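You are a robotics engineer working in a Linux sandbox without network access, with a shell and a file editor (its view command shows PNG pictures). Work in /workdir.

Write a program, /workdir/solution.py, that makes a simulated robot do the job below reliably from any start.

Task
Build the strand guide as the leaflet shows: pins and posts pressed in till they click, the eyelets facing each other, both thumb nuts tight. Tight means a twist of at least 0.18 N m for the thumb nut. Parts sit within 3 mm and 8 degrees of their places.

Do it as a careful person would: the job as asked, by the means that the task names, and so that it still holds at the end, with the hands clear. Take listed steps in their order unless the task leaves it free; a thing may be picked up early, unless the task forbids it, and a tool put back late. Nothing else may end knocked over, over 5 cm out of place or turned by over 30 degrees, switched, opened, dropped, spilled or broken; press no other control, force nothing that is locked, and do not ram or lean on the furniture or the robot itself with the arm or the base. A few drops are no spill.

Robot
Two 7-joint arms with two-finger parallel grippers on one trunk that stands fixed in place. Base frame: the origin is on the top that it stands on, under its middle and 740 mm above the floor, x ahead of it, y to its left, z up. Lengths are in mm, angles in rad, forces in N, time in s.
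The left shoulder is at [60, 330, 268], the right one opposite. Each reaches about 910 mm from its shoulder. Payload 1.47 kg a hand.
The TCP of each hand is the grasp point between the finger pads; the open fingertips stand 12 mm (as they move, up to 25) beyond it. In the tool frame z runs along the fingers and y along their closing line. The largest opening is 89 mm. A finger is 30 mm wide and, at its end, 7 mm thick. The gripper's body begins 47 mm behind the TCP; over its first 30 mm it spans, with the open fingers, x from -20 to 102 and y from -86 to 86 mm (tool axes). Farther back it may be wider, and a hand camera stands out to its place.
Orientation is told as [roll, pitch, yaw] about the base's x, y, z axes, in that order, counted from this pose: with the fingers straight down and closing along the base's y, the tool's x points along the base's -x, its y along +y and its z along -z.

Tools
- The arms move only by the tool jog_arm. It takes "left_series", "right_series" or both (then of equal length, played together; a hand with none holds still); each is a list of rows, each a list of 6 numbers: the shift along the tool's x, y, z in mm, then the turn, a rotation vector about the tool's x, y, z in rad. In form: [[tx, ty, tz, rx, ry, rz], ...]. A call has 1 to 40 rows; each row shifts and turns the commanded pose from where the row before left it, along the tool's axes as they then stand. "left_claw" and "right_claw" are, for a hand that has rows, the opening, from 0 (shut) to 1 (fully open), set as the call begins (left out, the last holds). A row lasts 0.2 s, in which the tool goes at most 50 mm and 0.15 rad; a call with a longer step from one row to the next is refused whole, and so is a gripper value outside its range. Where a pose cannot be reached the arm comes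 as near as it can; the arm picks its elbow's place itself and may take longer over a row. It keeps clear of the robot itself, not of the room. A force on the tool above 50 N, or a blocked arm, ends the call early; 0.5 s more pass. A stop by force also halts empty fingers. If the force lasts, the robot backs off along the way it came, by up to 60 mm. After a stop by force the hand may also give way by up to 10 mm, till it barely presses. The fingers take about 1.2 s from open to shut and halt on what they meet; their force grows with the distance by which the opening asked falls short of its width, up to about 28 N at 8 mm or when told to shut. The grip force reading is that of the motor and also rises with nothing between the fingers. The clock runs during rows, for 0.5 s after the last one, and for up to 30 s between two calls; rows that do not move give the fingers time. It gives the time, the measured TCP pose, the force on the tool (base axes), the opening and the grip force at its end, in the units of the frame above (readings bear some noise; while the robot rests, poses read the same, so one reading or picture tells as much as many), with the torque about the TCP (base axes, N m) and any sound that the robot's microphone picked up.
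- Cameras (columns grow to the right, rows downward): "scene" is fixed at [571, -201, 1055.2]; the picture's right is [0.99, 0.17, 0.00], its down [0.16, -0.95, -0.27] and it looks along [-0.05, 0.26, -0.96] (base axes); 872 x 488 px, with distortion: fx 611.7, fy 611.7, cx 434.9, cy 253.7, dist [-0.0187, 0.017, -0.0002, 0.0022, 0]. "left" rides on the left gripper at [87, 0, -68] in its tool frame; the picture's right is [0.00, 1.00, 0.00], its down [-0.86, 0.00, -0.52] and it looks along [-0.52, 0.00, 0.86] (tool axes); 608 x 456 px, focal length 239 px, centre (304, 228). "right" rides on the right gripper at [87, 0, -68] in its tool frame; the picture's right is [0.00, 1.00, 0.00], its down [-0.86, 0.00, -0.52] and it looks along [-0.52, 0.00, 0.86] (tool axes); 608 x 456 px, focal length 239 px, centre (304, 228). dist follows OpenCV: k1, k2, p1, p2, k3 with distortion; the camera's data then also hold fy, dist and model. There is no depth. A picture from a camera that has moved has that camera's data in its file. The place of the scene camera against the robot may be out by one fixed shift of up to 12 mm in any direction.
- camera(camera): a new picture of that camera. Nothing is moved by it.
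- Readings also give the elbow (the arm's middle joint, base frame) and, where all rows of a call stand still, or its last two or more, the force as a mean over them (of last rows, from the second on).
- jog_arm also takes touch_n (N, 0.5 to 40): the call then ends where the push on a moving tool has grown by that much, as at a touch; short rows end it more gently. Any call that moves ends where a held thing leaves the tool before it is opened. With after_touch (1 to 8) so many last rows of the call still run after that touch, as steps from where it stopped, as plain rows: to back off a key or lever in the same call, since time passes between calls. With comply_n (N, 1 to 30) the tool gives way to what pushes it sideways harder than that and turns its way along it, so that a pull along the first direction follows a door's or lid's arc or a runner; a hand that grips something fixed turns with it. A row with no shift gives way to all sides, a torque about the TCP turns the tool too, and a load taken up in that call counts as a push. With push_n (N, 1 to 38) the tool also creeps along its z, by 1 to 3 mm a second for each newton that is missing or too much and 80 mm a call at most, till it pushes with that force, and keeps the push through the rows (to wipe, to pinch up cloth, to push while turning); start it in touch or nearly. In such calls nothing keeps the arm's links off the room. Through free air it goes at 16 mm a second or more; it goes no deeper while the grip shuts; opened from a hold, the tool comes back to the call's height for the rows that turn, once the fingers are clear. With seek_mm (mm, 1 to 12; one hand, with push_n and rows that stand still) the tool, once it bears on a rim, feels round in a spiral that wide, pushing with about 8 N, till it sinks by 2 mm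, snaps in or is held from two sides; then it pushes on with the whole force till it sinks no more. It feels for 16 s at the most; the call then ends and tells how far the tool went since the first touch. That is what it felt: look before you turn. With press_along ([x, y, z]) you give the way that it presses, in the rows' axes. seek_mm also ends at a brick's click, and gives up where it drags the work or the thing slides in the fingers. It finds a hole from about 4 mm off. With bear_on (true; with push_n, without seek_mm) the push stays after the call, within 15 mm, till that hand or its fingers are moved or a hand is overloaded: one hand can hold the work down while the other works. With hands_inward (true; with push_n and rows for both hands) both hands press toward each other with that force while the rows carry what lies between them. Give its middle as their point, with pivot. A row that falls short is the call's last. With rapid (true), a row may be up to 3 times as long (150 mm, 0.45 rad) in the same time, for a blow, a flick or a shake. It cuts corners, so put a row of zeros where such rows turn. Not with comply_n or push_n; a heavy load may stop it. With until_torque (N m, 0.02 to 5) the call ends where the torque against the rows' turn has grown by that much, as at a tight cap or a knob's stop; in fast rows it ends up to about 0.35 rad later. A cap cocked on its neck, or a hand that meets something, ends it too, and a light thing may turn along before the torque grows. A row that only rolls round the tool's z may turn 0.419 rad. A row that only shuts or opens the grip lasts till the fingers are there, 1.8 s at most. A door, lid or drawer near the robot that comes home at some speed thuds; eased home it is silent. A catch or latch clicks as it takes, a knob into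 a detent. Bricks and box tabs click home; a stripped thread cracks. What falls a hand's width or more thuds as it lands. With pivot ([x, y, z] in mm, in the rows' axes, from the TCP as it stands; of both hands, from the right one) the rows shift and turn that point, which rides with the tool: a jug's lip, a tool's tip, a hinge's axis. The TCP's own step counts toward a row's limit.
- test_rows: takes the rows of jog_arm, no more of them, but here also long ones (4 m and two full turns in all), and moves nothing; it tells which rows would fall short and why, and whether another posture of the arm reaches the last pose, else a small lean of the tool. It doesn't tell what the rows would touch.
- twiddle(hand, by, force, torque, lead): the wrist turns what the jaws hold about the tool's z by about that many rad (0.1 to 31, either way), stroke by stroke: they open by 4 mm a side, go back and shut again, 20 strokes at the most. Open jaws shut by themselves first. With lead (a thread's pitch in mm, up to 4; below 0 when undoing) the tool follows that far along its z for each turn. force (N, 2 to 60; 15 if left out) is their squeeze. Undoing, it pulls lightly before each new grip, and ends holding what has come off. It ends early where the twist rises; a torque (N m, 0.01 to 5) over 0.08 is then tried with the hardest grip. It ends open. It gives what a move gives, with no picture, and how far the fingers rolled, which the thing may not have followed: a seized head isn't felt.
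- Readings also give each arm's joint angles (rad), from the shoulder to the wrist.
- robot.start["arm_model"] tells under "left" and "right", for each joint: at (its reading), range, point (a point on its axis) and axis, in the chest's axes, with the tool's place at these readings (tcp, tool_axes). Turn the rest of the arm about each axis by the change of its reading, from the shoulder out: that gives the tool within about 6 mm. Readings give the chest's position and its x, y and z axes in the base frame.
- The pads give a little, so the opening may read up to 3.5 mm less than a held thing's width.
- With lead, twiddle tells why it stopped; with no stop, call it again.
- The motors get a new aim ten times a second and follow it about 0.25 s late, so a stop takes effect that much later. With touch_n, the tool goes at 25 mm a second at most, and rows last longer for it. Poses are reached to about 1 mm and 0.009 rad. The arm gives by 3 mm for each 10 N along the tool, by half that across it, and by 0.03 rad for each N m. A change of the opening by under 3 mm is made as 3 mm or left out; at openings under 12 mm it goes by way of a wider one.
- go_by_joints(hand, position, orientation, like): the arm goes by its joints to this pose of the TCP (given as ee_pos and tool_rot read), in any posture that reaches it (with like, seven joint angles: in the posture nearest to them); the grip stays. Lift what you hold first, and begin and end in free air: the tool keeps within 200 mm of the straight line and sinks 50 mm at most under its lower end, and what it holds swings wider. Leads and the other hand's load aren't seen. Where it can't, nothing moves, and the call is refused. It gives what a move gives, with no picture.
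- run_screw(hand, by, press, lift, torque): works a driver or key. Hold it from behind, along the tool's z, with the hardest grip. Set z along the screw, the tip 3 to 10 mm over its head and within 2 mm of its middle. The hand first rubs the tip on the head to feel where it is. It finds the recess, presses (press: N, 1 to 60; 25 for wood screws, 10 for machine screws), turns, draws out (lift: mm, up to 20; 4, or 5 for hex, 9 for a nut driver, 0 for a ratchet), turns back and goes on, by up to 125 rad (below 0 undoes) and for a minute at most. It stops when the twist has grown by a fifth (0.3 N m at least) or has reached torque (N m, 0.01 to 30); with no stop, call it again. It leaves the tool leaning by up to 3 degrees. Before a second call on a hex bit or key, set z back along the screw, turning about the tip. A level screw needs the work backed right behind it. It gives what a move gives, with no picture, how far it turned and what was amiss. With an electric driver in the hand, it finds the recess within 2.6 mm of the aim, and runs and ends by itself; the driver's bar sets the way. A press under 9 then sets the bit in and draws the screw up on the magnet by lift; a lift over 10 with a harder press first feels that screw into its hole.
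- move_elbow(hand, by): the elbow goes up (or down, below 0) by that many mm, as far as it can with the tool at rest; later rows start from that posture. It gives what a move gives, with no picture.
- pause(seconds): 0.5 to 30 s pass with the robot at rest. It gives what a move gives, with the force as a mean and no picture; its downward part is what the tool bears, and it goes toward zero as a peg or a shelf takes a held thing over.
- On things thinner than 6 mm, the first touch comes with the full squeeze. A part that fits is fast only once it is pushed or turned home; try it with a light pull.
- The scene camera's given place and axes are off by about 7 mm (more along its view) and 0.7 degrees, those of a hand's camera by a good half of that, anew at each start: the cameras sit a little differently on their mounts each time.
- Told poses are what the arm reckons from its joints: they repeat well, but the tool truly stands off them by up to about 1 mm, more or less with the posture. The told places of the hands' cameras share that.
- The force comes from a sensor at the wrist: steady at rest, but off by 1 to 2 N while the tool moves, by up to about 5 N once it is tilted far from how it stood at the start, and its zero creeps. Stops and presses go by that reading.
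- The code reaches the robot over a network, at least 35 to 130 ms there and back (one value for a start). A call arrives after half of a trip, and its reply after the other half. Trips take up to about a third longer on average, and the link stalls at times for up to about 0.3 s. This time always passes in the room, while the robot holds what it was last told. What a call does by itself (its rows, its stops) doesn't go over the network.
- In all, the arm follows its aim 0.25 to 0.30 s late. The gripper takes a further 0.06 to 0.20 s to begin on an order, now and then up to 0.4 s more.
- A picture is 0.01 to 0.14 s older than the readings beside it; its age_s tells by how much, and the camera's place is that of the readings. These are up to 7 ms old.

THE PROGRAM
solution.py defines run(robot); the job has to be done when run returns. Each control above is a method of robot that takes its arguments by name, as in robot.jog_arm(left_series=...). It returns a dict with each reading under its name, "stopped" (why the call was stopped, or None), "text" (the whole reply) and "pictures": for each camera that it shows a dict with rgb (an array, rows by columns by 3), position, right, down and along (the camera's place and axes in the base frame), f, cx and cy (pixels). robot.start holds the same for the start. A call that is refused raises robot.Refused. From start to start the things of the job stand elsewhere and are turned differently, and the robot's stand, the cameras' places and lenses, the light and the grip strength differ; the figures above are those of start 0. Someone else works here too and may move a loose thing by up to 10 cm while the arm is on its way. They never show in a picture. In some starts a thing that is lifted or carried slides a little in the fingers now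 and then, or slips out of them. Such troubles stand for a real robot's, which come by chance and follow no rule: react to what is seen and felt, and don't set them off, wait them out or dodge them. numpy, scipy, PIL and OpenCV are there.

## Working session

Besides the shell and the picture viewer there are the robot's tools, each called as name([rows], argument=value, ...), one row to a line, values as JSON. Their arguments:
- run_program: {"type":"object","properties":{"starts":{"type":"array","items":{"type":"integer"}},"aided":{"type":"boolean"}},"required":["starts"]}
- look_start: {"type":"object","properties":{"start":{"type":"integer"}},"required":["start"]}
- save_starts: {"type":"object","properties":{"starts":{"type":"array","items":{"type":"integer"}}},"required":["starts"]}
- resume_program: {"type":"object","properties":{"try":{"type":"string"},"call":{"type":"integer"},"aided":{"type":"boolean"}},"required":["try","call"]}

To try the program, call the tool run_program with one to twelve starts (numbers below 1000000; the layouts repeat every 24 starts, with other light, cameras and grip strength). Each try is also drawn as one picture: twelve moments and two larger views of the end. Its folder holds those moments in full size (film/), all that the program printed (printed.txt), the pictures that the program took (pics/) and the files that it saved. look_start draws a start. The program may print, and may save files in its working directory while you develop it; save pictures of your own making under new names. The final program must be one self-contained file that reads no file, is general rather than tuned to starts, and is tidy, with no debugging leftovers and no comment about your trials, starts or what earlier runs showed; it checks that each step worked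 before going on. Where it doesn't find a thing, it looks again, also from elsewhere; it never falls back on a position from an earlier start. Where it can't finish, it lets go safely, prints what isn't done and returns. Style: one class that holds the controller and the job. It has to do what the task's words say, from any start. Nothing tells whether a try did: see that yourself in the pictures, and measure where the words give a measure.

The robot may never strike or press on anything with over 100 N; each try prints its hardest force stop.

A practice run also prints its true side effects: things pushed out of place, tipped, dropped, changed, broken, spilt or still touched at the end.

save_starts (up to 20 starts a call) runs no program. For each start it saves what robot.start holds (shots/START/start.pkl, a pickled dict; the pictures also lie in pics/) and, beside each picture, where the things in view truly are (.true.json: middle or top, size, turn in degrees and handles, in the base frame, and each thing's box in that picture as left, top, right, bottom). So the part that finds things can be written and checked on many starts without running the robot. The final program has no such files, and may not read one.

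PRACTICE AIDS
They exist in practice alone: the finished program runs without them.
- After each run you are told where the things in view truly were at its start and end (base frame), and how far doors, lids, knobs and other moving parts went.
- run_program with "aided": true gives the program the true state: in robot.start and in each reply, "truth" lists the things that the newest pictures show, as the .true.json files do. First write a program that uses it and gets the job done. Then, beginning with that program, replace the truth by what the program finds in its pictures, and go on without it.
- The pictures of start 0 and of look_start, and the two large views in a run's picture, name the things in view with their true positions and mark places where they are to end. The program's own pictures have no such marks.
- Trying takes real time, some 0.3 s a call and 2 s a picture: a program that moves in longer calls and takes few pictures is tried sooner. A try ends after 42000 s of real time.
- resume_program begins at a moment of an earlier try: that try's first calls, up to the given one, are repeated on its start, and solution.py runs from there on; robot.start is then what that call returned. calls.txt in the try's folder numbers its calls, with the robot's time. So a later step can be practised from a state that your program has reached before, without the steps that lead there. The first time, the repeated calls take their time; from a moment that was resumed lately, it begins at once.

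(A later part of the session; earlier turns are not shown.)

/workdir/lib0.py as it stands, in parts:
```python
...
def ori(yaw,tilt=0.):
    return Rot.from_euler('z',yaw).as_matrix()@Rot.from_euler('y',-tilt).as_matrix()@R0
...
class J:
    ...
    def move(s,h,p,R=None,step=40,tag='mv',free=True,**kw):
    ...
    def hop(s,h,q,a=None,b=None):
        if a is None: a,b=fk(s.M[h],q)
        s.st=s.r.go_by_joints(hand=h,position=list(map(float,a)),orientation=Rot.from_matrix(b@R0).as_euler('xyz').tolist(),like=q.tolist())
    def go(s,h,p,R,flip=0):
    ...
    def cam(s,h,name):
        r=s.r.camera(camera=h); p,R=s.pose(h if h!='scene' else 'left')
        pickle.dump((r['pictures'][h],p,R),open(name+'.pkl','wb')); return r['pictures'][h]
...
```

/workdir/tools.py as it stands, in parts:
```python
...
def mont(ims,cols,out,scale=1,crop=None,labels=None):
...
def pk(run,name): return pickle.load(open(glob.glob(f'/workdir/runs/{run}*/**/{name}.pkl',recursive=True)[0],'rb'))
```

View /workdir/tmp/a.png

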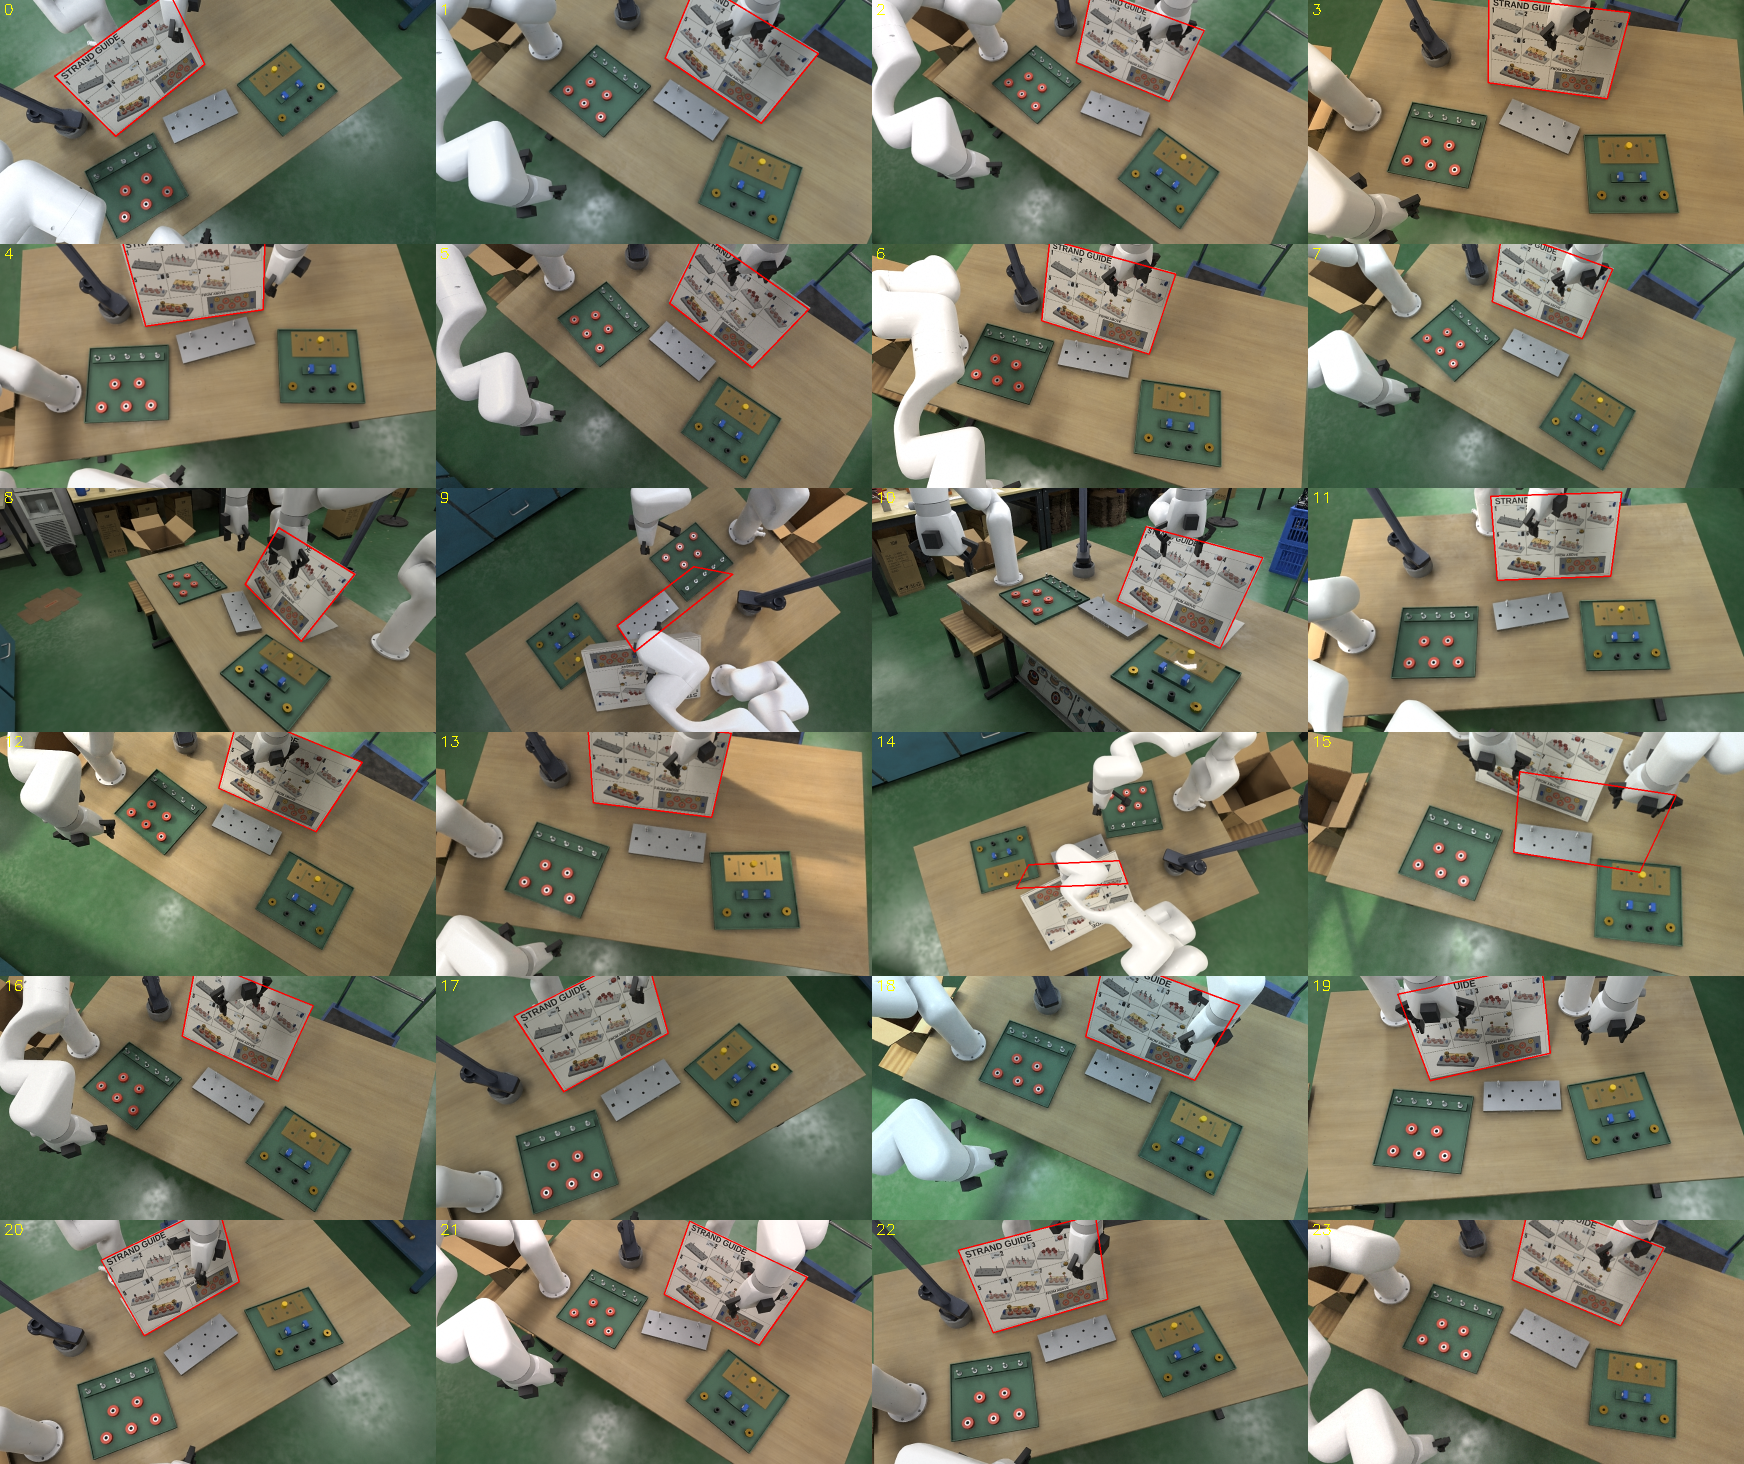

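```bash
cd /workdir; cat > e.py <<'E'
def run(robot):
    j=J(robot);h='right'
    j.move('left',[*j.aim['left'][0][:2],400])
    j.move(h,[*j.aim[h][0][:2],330])
    j.go('left',[450,600,400],ori(d(100)))
    for k,(p,y,t) in enumerate([((480,40,330),135,10),((400,0,330),126,20)]):
        j.go(h,p,ori(d(y),d(t)));j.cam(h,'leaf%d'%k)
    j.go(h,[520,-50,330],ori(d(140),d(65)))
    h='left'
    def leant(): return [l[4:] for l in j.st['text'].split('\n') if 'leant' in l]
    q=np.array([0,0,0,1.3,0,1.3,0.])
    for a in np.linspace(0,3.04,9):
        q[0]=a;q[2]=-a;j.hop(h,q);print(j.st['left_joint angles'],leant());j.cam('right','sh%.1f'%a)
    j.go('right',[500,-450,330],ori(d(100)))
    for j1,j3 in ((3.04,-3.0),(3.04,-2.6),(2.85,-2.8),(2.65,-2.6)):
        q=np.array([j1,-.4,j3,1.0,0,.5,0])
        j.hop(h,q)
        for j2 in np.r_[np.arange(.45,1.5,.025)]:
            q[1]=-j2;q[3]=max(.35,1-(j2-.4)*1.5)
            try: j.hop(h,q)
            except robot.Refused as e: print('ref',e);break
            t=leant()
            if t: break
        print(j1,j3,j.st['left_joint angles'],j.st['left_ee_pos'],t)
        q[1]=-.4;j.hop(h,q)
E
cat lib0.py e.py > solution.py
```

```text
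(no output)
```

run_program(starts=[0,18,11])

```text
start 0: the program crashed; ended at 40 s after 28 calls; force stops 0; side effects: none; picture: runs/014_start0/film.png
truly, at the start (base frame, mm): strand guide base middle [444.0, 113.0, 29.0], turned 36.0 degrees; grooved roller middle [266.0, -274.0, 11.0], turned 41.0 degrees; grooved roller middle [327.0, -221.0, 11.0], turned 41.0 degrees; grooved roller middle [387.0, -168.0, 11.0], turned 41.0 degrees; grooved roller middle [247.0, -191.0, 11.0], turned 41.0 degrees; grooved roller middle [307.0, -138.0, 11.0], turned 41.0 degrees; spacer sleeve middle [780.0, 197.0, 15.0], turned 49.0 degrees; spacer sleeve middle [822.0, 245.0, 15.0], turned 49.0 degrees; roller guard middle [685.0, 321.0, 33.0], turned 49.0 degrees; axle pin middle [143.0, -163.0, 25.0], turned 41.0 degrees; axle pin middle [180.0, -130.0, 25.0], turned 41.0 degrees; axle pin middle [218.0, -97.0, 25.0], turned 41.0 degrees; axle pin middle [256.0, -64.0, 25.0], turned 41.0 degrees; axle pin middle [293.0, -31.0, 25.0], turned 41.0 degrees; eyelet post middle [729.0, 237.0, 22.0], turned 49.0 degrees; thumb nut middle [731.0, 155.0, 12.0], turned 49.0 degrees
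truly, at the end (base frame, mm): strand guide base middle [444.0, 113.0, 29.0], turned 36.0 degrees; grooved roller middle [266.0, -274.0, 11.0], turned 41.0 degrees; grooved roller middle [327.0, -221.0, 11.0], turned 41.0 degrees; grooved roller middle [387.0, -168.0, 11.0], turned 41.0 degrees; grooved roller middle [247.0, -191.0, 11.0], turned 41.0 degrees; grooved roller middle [307.0, -138.0, 11.0], turned 41.0 degrees; spacer sleeve middle [780.0, 197.0, 15.0], turned 49.0 degrees; spacer sleeve middle [822.0, 245.0, 15.0], turned 49.0 degrees; roller guard middle [685.0, 321.0, 33.0], turned 49.0 degrees; axle pin middle [143.0, -163.0, 25.0], turned 41.0 degrees; axle pin middle [180.0, -130.0, 25.0], turned 41.0 degrees; axle pin middle [218.0, -97.0, 25.0], turned 41.0 degrees; axle pin middle [256.0, -64.0, 25.0], turned 41.0 degrees; axle pin middle [293.0, -31.0, 25.0], turned 41.0 degrees; eyelet post middle [729.0, 237.0, 22.0], turned 49.0 degrees; thumb nut middle [731.0, 155.0, 12.0], turned 49.0 degrees
mv l [382.  260.4 400.6] err [-0.2  0.   0.6] 0.002 F [0.0, 0.5, 0.1] w 88.8   
mv r [ 549.5 -330.2  329.8] err [-0.3 -0.4 -0.2] 0.002 F [0.0, -0.1, 0.2] w 88.8   
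go l [449.7 600.6 399.9] err [-0.3  0.6 -0.1] 0.004 F [-0.1, -0.2, 0.4] w 88.8   [-0.45  0.02 -0.16  1.52  0.    1.6  -2.  ]
go r [480.2  40.6 329.5] err [ 0.2  0.6 -0.5] 0.001 F [0.1, 0.8, -0.2] w 88.8   [0.62 0.31 0.03 1.35 0.16 1.5  1.42]
go r [399.6   0.1 329.8] err [-0.4  0.1 -0.2] 0.004 F [-0.1, 1.2, 0.3] w 88.8   [ 0.58 -0.04  0.02  1.82  0.36  1.38  1.48]
go r [520.2 -50.5 329.9] err [ 0.2 -0.5 -0.1] 0.005 F [-0.3, 3.3, 0.4] w 88.8   [-0.01  0.74  0.32  1.04  0.76  2.01  1.12]
[-0.122, 0.002, 0.124, 1.297, 0.0, 1.304, -0.005] []
[-0.122, 0.002, 0.124, 1.295, 0.0, 1.304, -0.005] []
[-0.122, 0.002, 0.124, 1.295, 0.0, 1.304, -0.005] []
[-0.122, 0.002, 0.124, 1.295, 0.0, 1.304, -0.005] []
[-0.122, 0.002, 0.122, 1.297, 0.0, 1.304, -0.005] []
[-0.122, 0.002, 0.122, 1.297, 0.0, 1.304, -0.005] []
[-0.122, 0.002, 0.122, 1.297, 0.0, 1.304, -0.005] []
[-0.122, 0.002, 0.122, 1.297, 0.0, 1.304, -0.005] []
[-0.122, 0.002, 0.122, 1.297, 0.0, 1.304, -0.005] []
go r [ 499.4 -451.2  330.1] err [-0.6 -1.2  0.1] 0.004 F [-0.4, 0.1, -0.1] w 88.8   [-0.26 -0.08 -0.01  1.84  0.    1.39  1.13]
Traceback (most recent call last):
  File "solution.py", line 119, in run
    j.hop(h,q)
    ~~~~~^^^^^
  File "solution.py", line 51, in hop
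    s.st=s.r.go_by_joints(hand=h,position=list(map(float,a)),orientation=Rot.from_matrix(b@R0).as_euler('xyz').tolist(),like=q.tolist())
         ~~~~~~~~~~~~~~~~^^^^^^^^^^^^^^^^^^^^^^^^^^^^^^^^^^^^^^^^^^^^^^^^^^^^^^^^^^^^^^^^^^^^^^^^^^^^^^^^^^^^^^^^^^^^^^^^^^^^^^^^^^^^^^^
Refused: it found no way there; nothing moved

start 18: the program crashed; ended at 42 s after 28 calls; force stops 0; side effects: none; picture: runs/014_start18/film.png
truly, at the start (base frame, mm): strand guide base middle [376.0, 150.0, 29.0], turned 44.0 degrees; grooved roller middle [208.0, -260.0, 11.0], turned 47.0 degrees; grooved roller middle [263.0, -202.0, 11.0], turned 47.0 degrees; grooved roller middle [317.0, -143.0, 11.0], turned 47.0 degrees; grooved roller middle [181.0, -180.0, 11.0], turned 47.0 degrees; grooved roller middle [235.0, -121.0, 11.0], turned 47.0 degrees; spacer sleeve middle [701.0, 191.0, 15.0], turned 41.0 degrees; spacer sleeve middle [749.0, 233.0, 15.0], turned 41.0 degrees; roller guard middle [625.0, 327.0, 33.0], turned 41.0 degrees; axle pin middle [74.0, -163.0, 25.0], turned 47.0 degrees; axle pin middle [108.0, -126.0, 25.0], turned 47.0 degrees; axle pin middle [142.0, -89.0, 25.0], turned 47.0 degrees; axle pin middle [176.0, -53.0, 25.0], turned 47.0 degrees; axle pin middle [210.0, -16.0, 25.0], turned 47.0 degrees; eyelet post middle [656.0, 238.0, 22.0], turned 41.0 degrees; thumb nut middle [647.0, 157.0, 12.0], turned 41.0 degrees
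truly, at the end (base frame, mm): strand guide base middle [376.0, 150.0, 29.0], turned 44.0 degrees; grooved roller middle [208.0, -260.0, 11.0], turned 47.0 degrees; grooved roller middle [263.0, -202.0, 11.0], turned 47.0 degrees; grooved roller middle [317.0, -143.0, 11.0], turned 47.0 degrees; grooved roller middle [181.0, -180.0, 11.0], turned 47.0 degrees; grooved roller middle [235.0, -121.0, 11.0], turned 47.0 degrees; spacer sleeve middle [701.0, 191.0, 15.0], turned 41.0 degrees; spacer sleeve middle [749.0, 233.0, 15.0], turned 41.0 degrees; roller guard middle [625.0, 327.0, 33.0], turned 41.0 degrees; axle pin middle [74.0, -163.0, 25.0], turned 47.0 degrees; axle pin middle [108.0, -126.0, 25.0], turned 47.0 degrees; axle pin middle [142.0, -89.0, 25.0], turned 47.0 degrees; axle pin middle [176.0, -53.0, 25.0], turned 47.0 degrees; axle pin middle [210.0, -16.0, 25.0], turned 47.0 degrees; eyelet post middle [656.0, 238.0, 22.0], turned 41.0 degrees; thumb nut middle [647.0, 157.0, 12.0], turned 41.0 degrees
mv l [433.9 330.6 400.2] err [0.1 0.  0.2] 0.002 F [-0.1, -0.1, -0.1] w 88.8   
mv r [ 549.7 -329.8  330.3] err [0.  0.1 0.3] 0.000 F [0.0, 0.0, -0.1] w 88.8   
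go l [449.8 600.3 399.4] err [-0.2  0.3 -0.6] 0.005 F [-0.1, -0.2, 0.0] w 88.8   [-0.45  0.02 -0.16  1.52  0.01  1.6  -2.  ]
go r [480.2  40.2 329.9] err [ 0.2  0.2 -0.1] 0.006 F [0.1, -0.1, -0.2] w 88.8   [0.64 0.31 0.01 1.36 0.17 1.5  1.42]
go r [399.8  -0.5 330.5] err [-0.2 -0.5  0.5] 0.004 F [0.2, -0.1, 0.0] w 88.8   [ 0.6  -0.04  0.    1.82  0.36  1.38  1.48]
go r [520.1 -50.3 329.7] err [ 0.1 -0.3 -0.3] 0.005 F [0.1, -0.1, 0.0] w 88.8   [-0.01  0.74  0.33  1.04  0.75  2.01  1.12]
[-0.127, 0.0, 0.129, 1.299, -0.002, 1.302, 0.002] []
[-0.127, 0.0, 0.129, 1.299, 0.0, 1.3, 0.0] []
[-0.127, 0.0, 0.129, 1.299, 0.0, 1.3, 0.0] []
[-0.127, 0.0, 0.129, 1.299, 0.0, 1.3, 0.0] []
[-0.127, 0.0, 0.129, 1.299, 0.0, 1.3, 0.0] []
[-0.127, 0.0, 0.129, 1.299, 0.0, 1.3, 0.0] []
[-0.127, 0.0, 0.129, 1.299, 0.0, 1.3, 0.0] []
[-0.127, 0.0, 0.129, 1.299, 0.0, 1.3, 0.0] []
[-0.127, 0.0, 0.129, 1.299, 0.0, 1.3, 0.0] []
go r [ 501.3 -448.4  329.8] err [ 1.3  1.6 -0.2] 0.003 F [-0.1, -0.1, 0.0] w 88.8   [-0.25 -0.08 -0.02  1.84  0.    1.38  1.13]
Traceback (most recent call last):
  File "solution.py", line 119, in run
    j.hop(h,q)
    ~~~~~^^^^^
  File "solution.py", line 51, in hop
    s.st=s.r.go_by_joints(hand=h,position=list(map(float,a)),orientation=Rot.from_matrix(b@R0).as_euler('xyz').tolist(),like=q.tolist())
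         ~~~~~~~~~~~~~~~~^^^^^^^^^^^^^^^^^^^^^^^^^^^^^^^^^^^^^^^^^^^^^^^^^^^^^^^^^^^^^^^^^^^^^^^^^^^^^^^^^^^^^^^^^^^^^^^^^^^^^^^^^^^^^^^
Refused: it found no way there; nothing moved

start 11: the program crashed; ended at 44 s after 28 calls; force stops 0; side effects: none; picture: runs/014_start11/film.png
truly, at the start (base frame, mm): strand guide base middle [443.0, 132.0, 29.0], turned 52.0 degrees; grooved roller middle [274.0, -272.0, 11.0], turned 43.0 degrees; grooved roller middle [333.0, -217.0, 11.0], turned 43.0 degrees; grooved roller middle [392.0, -163.0, 11.0], turned 43.0 degrees; grooved roller middle [253.0, -189.0, 11.0], turned 43.0 degrees; grooved roller middle [312.0, -135.0, 11.0], turned 43.0 degrees; spacer sleeve middle [766.0, 194.0, 15.0], turned 43.0 degrees; spacer sleeve middle [813.0, 237.0, 15.0], turned 43.0 degrees; roller guard middle [686.0, 328.0, 33.0], turned 43.0 degrees; axle pin middle [148.0, -164.0, 25.0], turned 43.0 degrees; axle pin middle [184.0, -130.0, 25.0], turned 43.0 degrees; axle pin middle [221.0, -96.0, 25.0], turned 43.0 degrees; axle pin middle [258.0, -62.0, 25.0], turned 43.0 degrees; axle pin middle [295.0, -28.0, 25.0], turned 43.0 degrees; eyelet post middle [720.0, 239.0, 22.0], turned 43.0 degrees; thumb nut middle [713.0, 158.0, 12.0], turned 43.0 degrees
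truly, at the end (base frame, mm): strand guide base middle [443.0, 132.0, 29.0], turned 52.0 degrees; grooved roller middle [274.0, -272.0, 11.0], turned 43.0 degrees; grooved roller middle [333.0, -217.0, 11.0], turned 43.0 degrees; grooved roller middle [392.0, -163.0, 11.0], turned 43.0 degrees; grooved roller middle [253.0, -189.0, 11.0], turned 43.0 degrees; grooved roller middle [312.0, -135.0, 11.0], turned 43.0 degrees; spacer sleeve middle [766.0, 194.0, 15.0], turned 43.0 degrees; spacer sleeve middle [813.0, 237.0, 15.0], turned 43.0 degrees; roller guard middle [686.0, 328.0, 33.0], turned 43.0 degrees; axle pin middle [148.0, -164.0, 25.0], turned 43.0 degrees; axle pin middle [184.0, -130.0, 25.0], turned 43.0 degrees; axle pin middle [221.0, -96.0, 25.0], turned 43.0 degrees; axle pin middle [258.0, -62.0, 25.0], turned 43.0 degrees; axle pin middle [295.0, -28.0, 25.0], turned 43.0 degrees; eyelet post middle [720.0, 239.0, 22.0], turned 43.0 degrees; thumb nut middle [713.0, 158.0, 12.0], turned 43.0 degrees
mv l [388.6 252.  400.3] err [ 0.2 -0.4  0.3] 0.000 F [0.2, 0.1, -0.1] w 88.8   
mv r [ 665.1 -329.7  330.7] err [-0.1  0.2  0.7] 0.002 F [0.1, -0.1, 0.1] w 88.8   
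go l [450.3 600.7 400.1] err [0.3 0.7 0.1] 0.002 F [0.5, 0.6, 0.0] w 88.8   [-0.43  0.02 -0.18  1.52  0.    1.6  -2.  ]
go r [479.6  40.4 330.1] err [-0.4  0.4  0.1] 0.003 F [-0.1, 0.1, 0.2] w 88.8   [0.65 0.31 0.   1.35 0.17 1.5  1.42]
go r [400.2  -0.4 330.1] err [ 0.2 -0.4  0.1] 0.004 F [0.1, -0.2, 0.6] w 88.8   [ 0.61 -0.04 -0.01  1.82  0.36  1.38  1.47]
go r [520.2 -50.  329.6] err [ 0.2  0.  -0.4] 0.006 F [0.3, -0.1, 0.3] w 88.8   [-0.01  0.75  0.33  1.03  0.76  2.02  1.12]
[-0.101, 0.002, 0.103, 1.297, -0.003, 1.302, 0.002] []
[-0.101, 0.002, 0.103, 1.299, -0.002, 1.302, 0.0] []
[-0.101, 0.002, 0.103, 1.299, -0.002, 1.302, 0.0] []
[-0.101, 0.002, 0.103, 1.299, -0.002, 1.302, 0.0] []
[-0.101, 0.003, 0.103, 1.293, -0.002, 1.306, 0.0] []
[-0.101, 0.003, 0.103, 1.293, -0.002, 1.306, 0.0] []
[-0.101, 0.003, 0.103, 1.293, -0.002, 1.306, 0.0] []
[-0.101, 0.003, 0.103, 1.293, -0.002, 1.306, 0.0] []
[-0.101, 0.003, 0.103, 1.293, -0.002, 1.306, 0.0] []
go r [ 499.5 -450.9  329.5] err [-0.5 -0.9 -0.5] 0.004 F [0.2, 0.0, -0.1] w 88.8   [-0.27 -0.08 -0.    1.84  0.    1.38  1.13]
Traceback (most recent call last):
  File "solution.py", line 119, in run
    j.hop(h,q)
    ~~~~~^^^^^
  File "solution.py", line 51, in hop
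    s.st=s.r.go_by_joints(hand=h,position=list(map(float,a)),orientation=Rot.from_matrix(b@R0).as_euler('xyz').tolist(),like=q.tolist())
         ~~~~~~~~~~~~~~~~^^^^^^^^^^^^^^^^^^^^^^^^^^^^^^^^^^^^^^^^^^^^^^^^^^^^^^^^^^^^^^^^^^^^^^^^^^^^^^^^^^^^^^^^^^^^^^^^^^^^^^^^^^^^^^^
Refused: it found no way there; nothing moved
```

```bash
cd /workdir; cat > e.py <<'E'
def run(robot):
    j=J(robot);h='right'
    j.move('left',[*j.aim['left'][0][:2],400])
    j.move(h,[*j.aim[h][0][:2],330])
    j.go('left',[450,600,400],ori(d(100)))
    j.go(h,[520,-50,330],ori(d(140),d(65)))
    h='left'
    def leant(): return [l[4:] for l in j.st['text'].split('\n') if 'leant' in l]
    def hop(q):
        try: j.hop(h,q)
        except robot.Refused as e: print('ref',q,e);return False
        return True
    q=np.array([0,.3,0,1.0,0,1.3,0.])
    for a in np.linspace(0,3.0,9):
        q[0]=a;q[2]=-a;hop(q);print(j.st['left_joint angles'],j.st['left_ee_pos'],leant());j.cam('right','sh%.1f'%a)
    j.go('right',[500,-450,330],ori(d(100)))
    for a in (.1,-.1,-.3):
        q[1]=a;hop(q);print(j.st['left_joint angles'],leant())
    for j1,j3 in ((3.0,-2.95),(3.0,-2.6),(2.7,-2.6)):
        q=np.array([j1,-.4,j3,1.0,0,.5,0])
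        if not hop(q): break
        for j2 in np.r_[np.arange(.45,1.5,.025)]:
            q[1]=-j2;q[3]=max(.35,1-(j2-.4)*1.5)
            ok=hop(q);t=leant()
            if t or not ok: break
        print(j1,j3,j.st['left_joint angles'],j.st['left_ee_pos'],t)
        q[1]=-.4;hop(q)
E
cat lib0.py e.py > solution.py
```

```text
(no output)
```

run_program(starts=[18])

```text
start 18: the program ran to its end; ended at 134 s after 128 calls; force stops 0; side effects: none; picture: runs/015_start18/film.png
truly, at the start (base frame, mm): strand guide base middle [376.0, 150.0, 29.0], turned 44.0 degrees; grooved roller middle [208.0, -260.0, 11.0], turned 47.0 degrees; grooved roller middle [263.0, -202.0, 11.0], turned 47.0 degrees; grooved roller middle [317.0, -143.0, 11.0], turned 47.0 degrees; grooved roller middle [181.0, -180.0, 11.0], turned 47.0 degrees; grooved roller middle [235.0, -121.0, 11.0], turned 47.0 degrees; spacer sleeve middle [701.0, 191.0, 15.0], turned 41.0 degrees; spacer sleeve middle [749.0, 233.0, 15.0], turned 41.0 degrees; roller guard middle [625.0, 327.0, 33.0], turned 41.0 degrees; axle pin middle [74.0, -163.0, 25.0], turned 47.0 degrees; axle pin middle [108.0, -126.0, 25.0], turned 47.0 degrees; axle pin middle [142.0, -89.0, 25.0], turned 47.0 degrees; axle pin middle [176.0, -53.0, 25.0], turned 47.0 degrees; axle pin middle [210.0, -16.0, 25.0], turned 47.0 degrees; eyelet post middle [656.0, 238.0, 22.0], turned 41.0 degrees; thumb nut middle [647.0, 157.0, 12.0], turned 41.0 degrees
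truly, at the end (base frame, mm): strand guide base middle [376.0, 150.0, 29.0], turned 44.0 degrees; grooved roller middle [208.0, -260.0, 11.0], turned 47.0 degrees; grooved roller middle [263.0, -202.0, 11.0], turned 47.0 degrees; grooved roller middle [317.0, -143.0, 11.0], turned 47.0 degrees; grooved roller middle [181.0, -180.0, 11.0], turned 47.0 degrees; grooved roller middle [235.0, -121.0, 11.0], turned 47.0 degrees; spacer sleeve middle [701.0, 191.0, 15.0], turned 41.0 degrees; spacer sleeve middle [749.0, 233.0, 15.0], turned 41.0 degrees; roller guard middle [625.0, 327.0, 33.0], turned 41.0 degrees; axle pin middle [74.0, -163.0, 25.0], turned 47.0 degrees; axle pin middle [108.0, -126.0, 25.0], turned 47.0 degrees; axle pin middle [142.0, -89.0, 25.0], turned 47.0 degrees; axle pin middle [176.0, -53.0, 25.0], turned 47.0 degrees; axle pin middle [210.0, -16.0, 25.0], turned 47.0 degrees; eyelet post middle [656.0, 238.0, 22.0], turned 41.0 degrees; thumb nut middle [647.0, 157.0, 12.0], turned 41.0 degrees
mv l [433.7 330.5 399.9] err [-0.1 -0.1 -0.1] 0.002 F [-0.1, -0.1, -0.3] w 88.8   
mv r [ 549.7 -329.9  329.9] err [ 0.   0.  -0.1] 0.000 F [0.1, 0.0, -0.2] w 88.8   
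go l [449.8 600.2 399.7] err [-0.2  0.2 -0.3] 0.004 F [-0.1, -0.4, 0.2] w 88.8   [-0.44  0.02 -0.17  1.52  0.01  1.6  -2.01]
go r [520.1 -49.8 330.2] err [0.1 0.2 0.2] 0.002 F [-0.2, 0.1, -0.2] w 88.8   [-0.01  0.74  0.31  1.04  0.76  2.01  1.12]
[0.003, 0.3, -0.003, 0.997, 0.002, 1.302, -0.002] [698.4, 329.3, 527.1] []
[0.36, 0.298, -0.347, 0.998, -0.016, 1.3, 0.009] [692.8, 289.9, 537.5] []
[0.728, 0.291, -0.71, 1.004, -0.023, 1.297, 0.009] [674.8, 253.8, 568.7] []
[1.101, 0.281, -1.072, 1.004, -0.037, 1.299, 0.016] [644.2, 223.2, 616.5] []
[1.499, 0.279, -1.463, 1.002, -0.045, 1.299, 0.017] [602.3, 203.6, 673.1] []
[1.854, 0.305, -1.864, 0.993, 0.007, 1.306, -0.002] [553.1, 200.6, 731.5] []
[2.189, 0.332, -2.251, 1.007, 0.075, 1.295, -0.033] [502.6, 218.2, 783.3] []
[2.506, 0.325, -2.581, 1.005, 0.086, 1.297, -0.038] [463.6, 255.8, 820.8] []
[2.841, 0.309, -2.929, 1.0, 0.098, 1.304, -0.047] [442.7, 309.0, 839.7] []
go r [ 499.1 -450.9  329.8] err [-0.9 -0.9 -0.2] 0.003 F [0.0, 0.2, -0.2] w 88.8   [-0.24 -0.08 -0.02  1.84 -0.    1.38  1.13]
[2.74, 0.112, -2.791, 1.004, 0.059, 1.3, -0.028] []
[2.697, -0.11, -2.646, 0.997, -0.061, 1.306, 0.028] []
[2.704, -0.34, -2.553, 0.99, -0.197, 1.316, 0.087] []
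3.0 -2.95 [2.927, -1.178, -2.7, 0.428, -0.328, 0.469, 0.098] [942.4, 417.7, 365.9] ['left forearm leant on something, up to 56 N']
3.0 -2.6 [2.925, -1.126, -2.393, 0.454, -0.255, 0.457, 0.084] [934.8, 334.4, 441.9] ['left forearm leant on something, up to 14 N']
2.7 -2.6 [2.662, -1.255, -2.559, 0.457, -0.045, 0.45, 0.016] [909.8, 599.4, 306.0] ['left upper arm leant on something, up to 13 N']
```

```bash
cd /workdir; cat > tmp/v.py <<'E'
import sys; sys.path.insert(0,'/workdir')
from tools import *
N=['sh0.0','sh0.8','sh1.1','sh1.5','sh2.2','sh3.0']
mont([pk('015',n)[0]['rgb'][::-1,::-1] for n in N],3,'tmp/a.png',labels=N,crop=(150,80,450,380),scale=2)
E
python tmp/v.py
```

```text
(no output)
```

View /workdir/tmp/a.png

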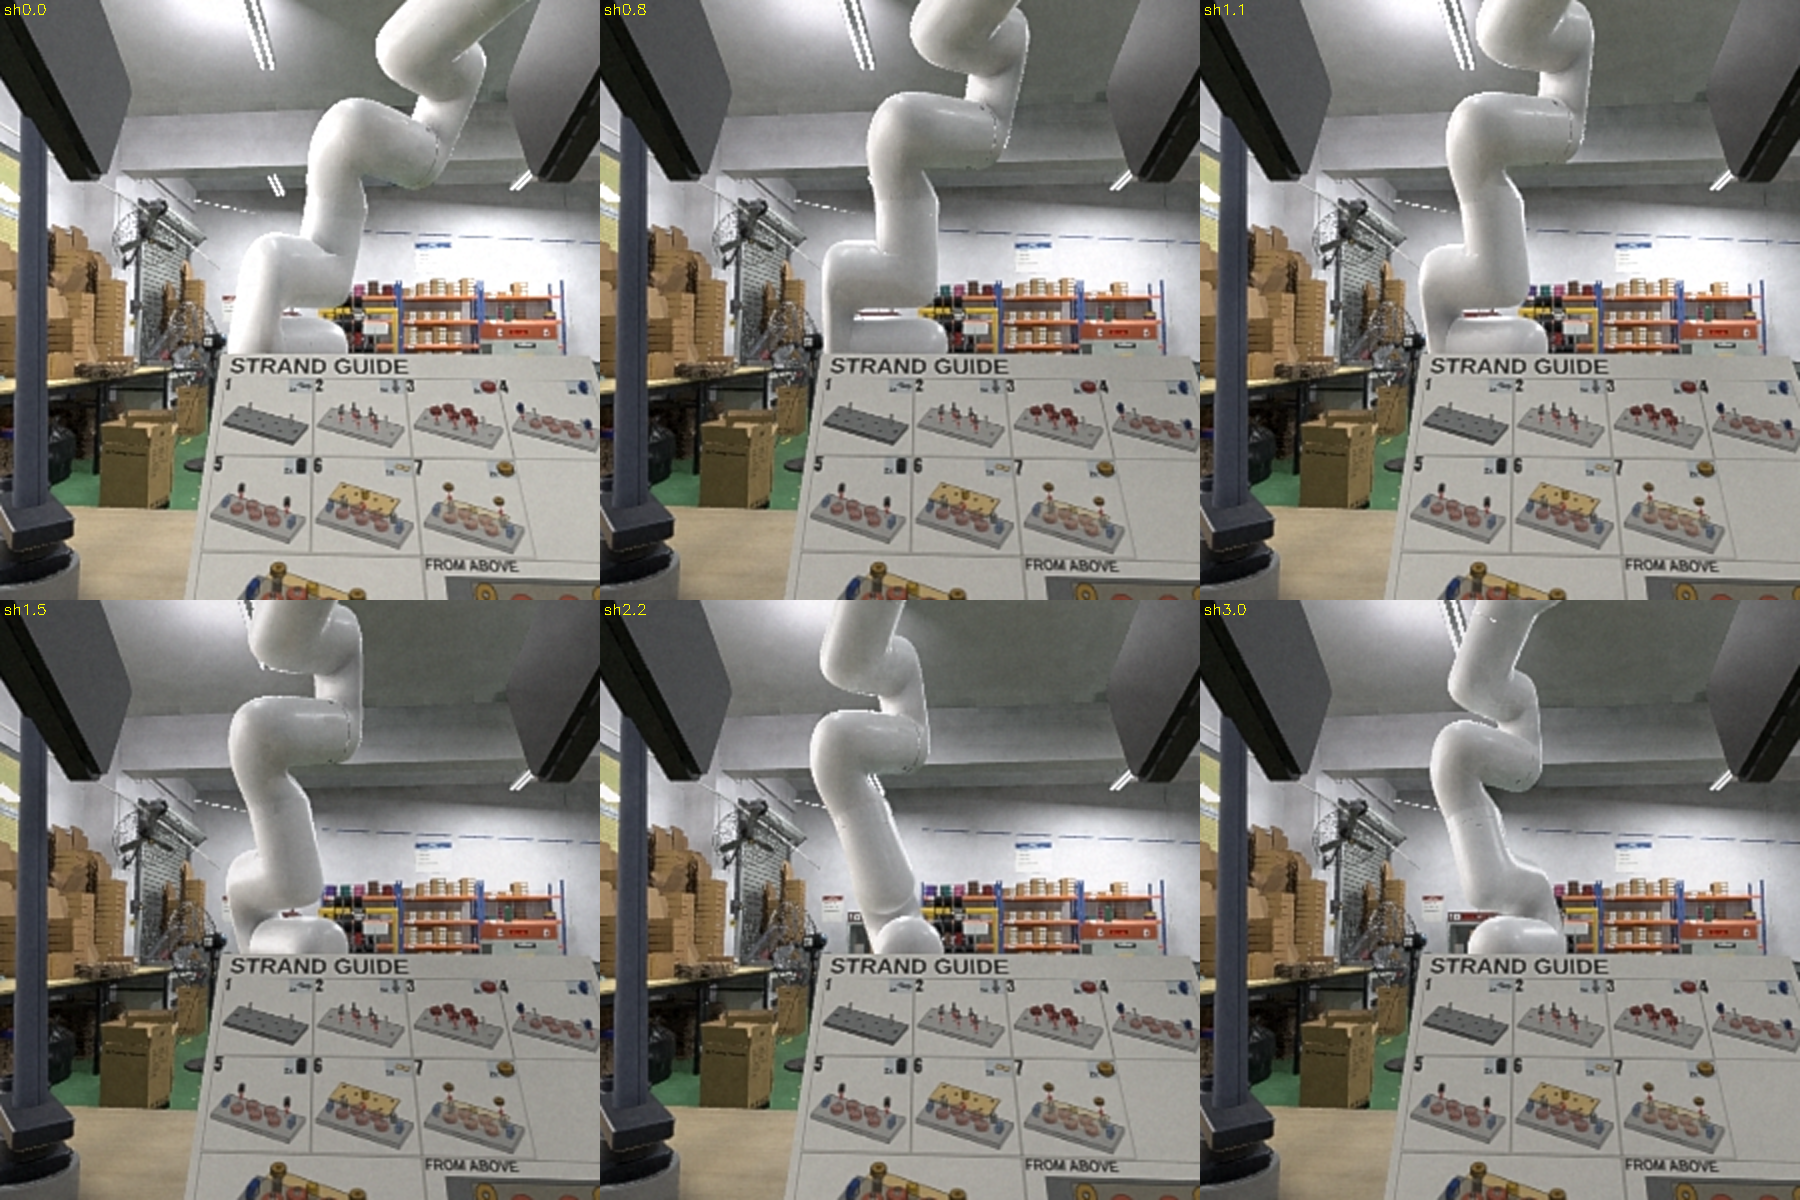

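View /workdir/runs/015_start18/film.png

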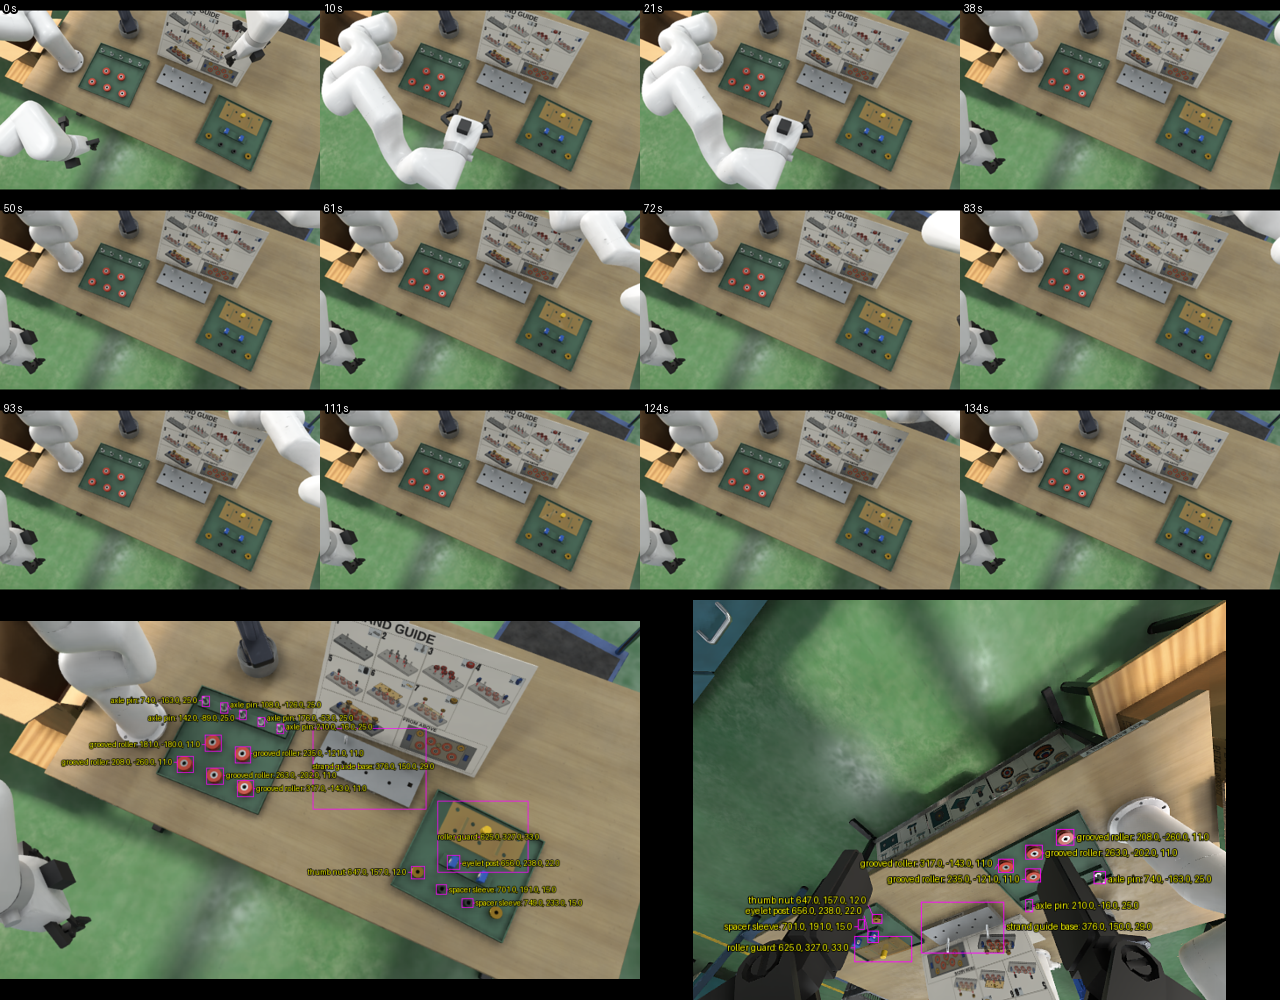

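```bash
cd /workdir; cat > tmp/v.py <<'E'
import sys; sys.path.insert(0,'/workdir')
from tools import *
N=[(r,n+s) for r,n in [('011','pin0'),('011','pin4'),('011','rol1'),('011','post0'),('011','post1'),('011','slv1'),('012','nut')] for s in ('_pre','_got','_hov')]
mont([pk(r,n)[0]['rgb'] for r,n in N],6,'tmp/a.png',labels=[n for r,n in N],crop=(244,205,364,345),scale=2.7)
E
python tmp/v.py
```

```text
(no output)
```

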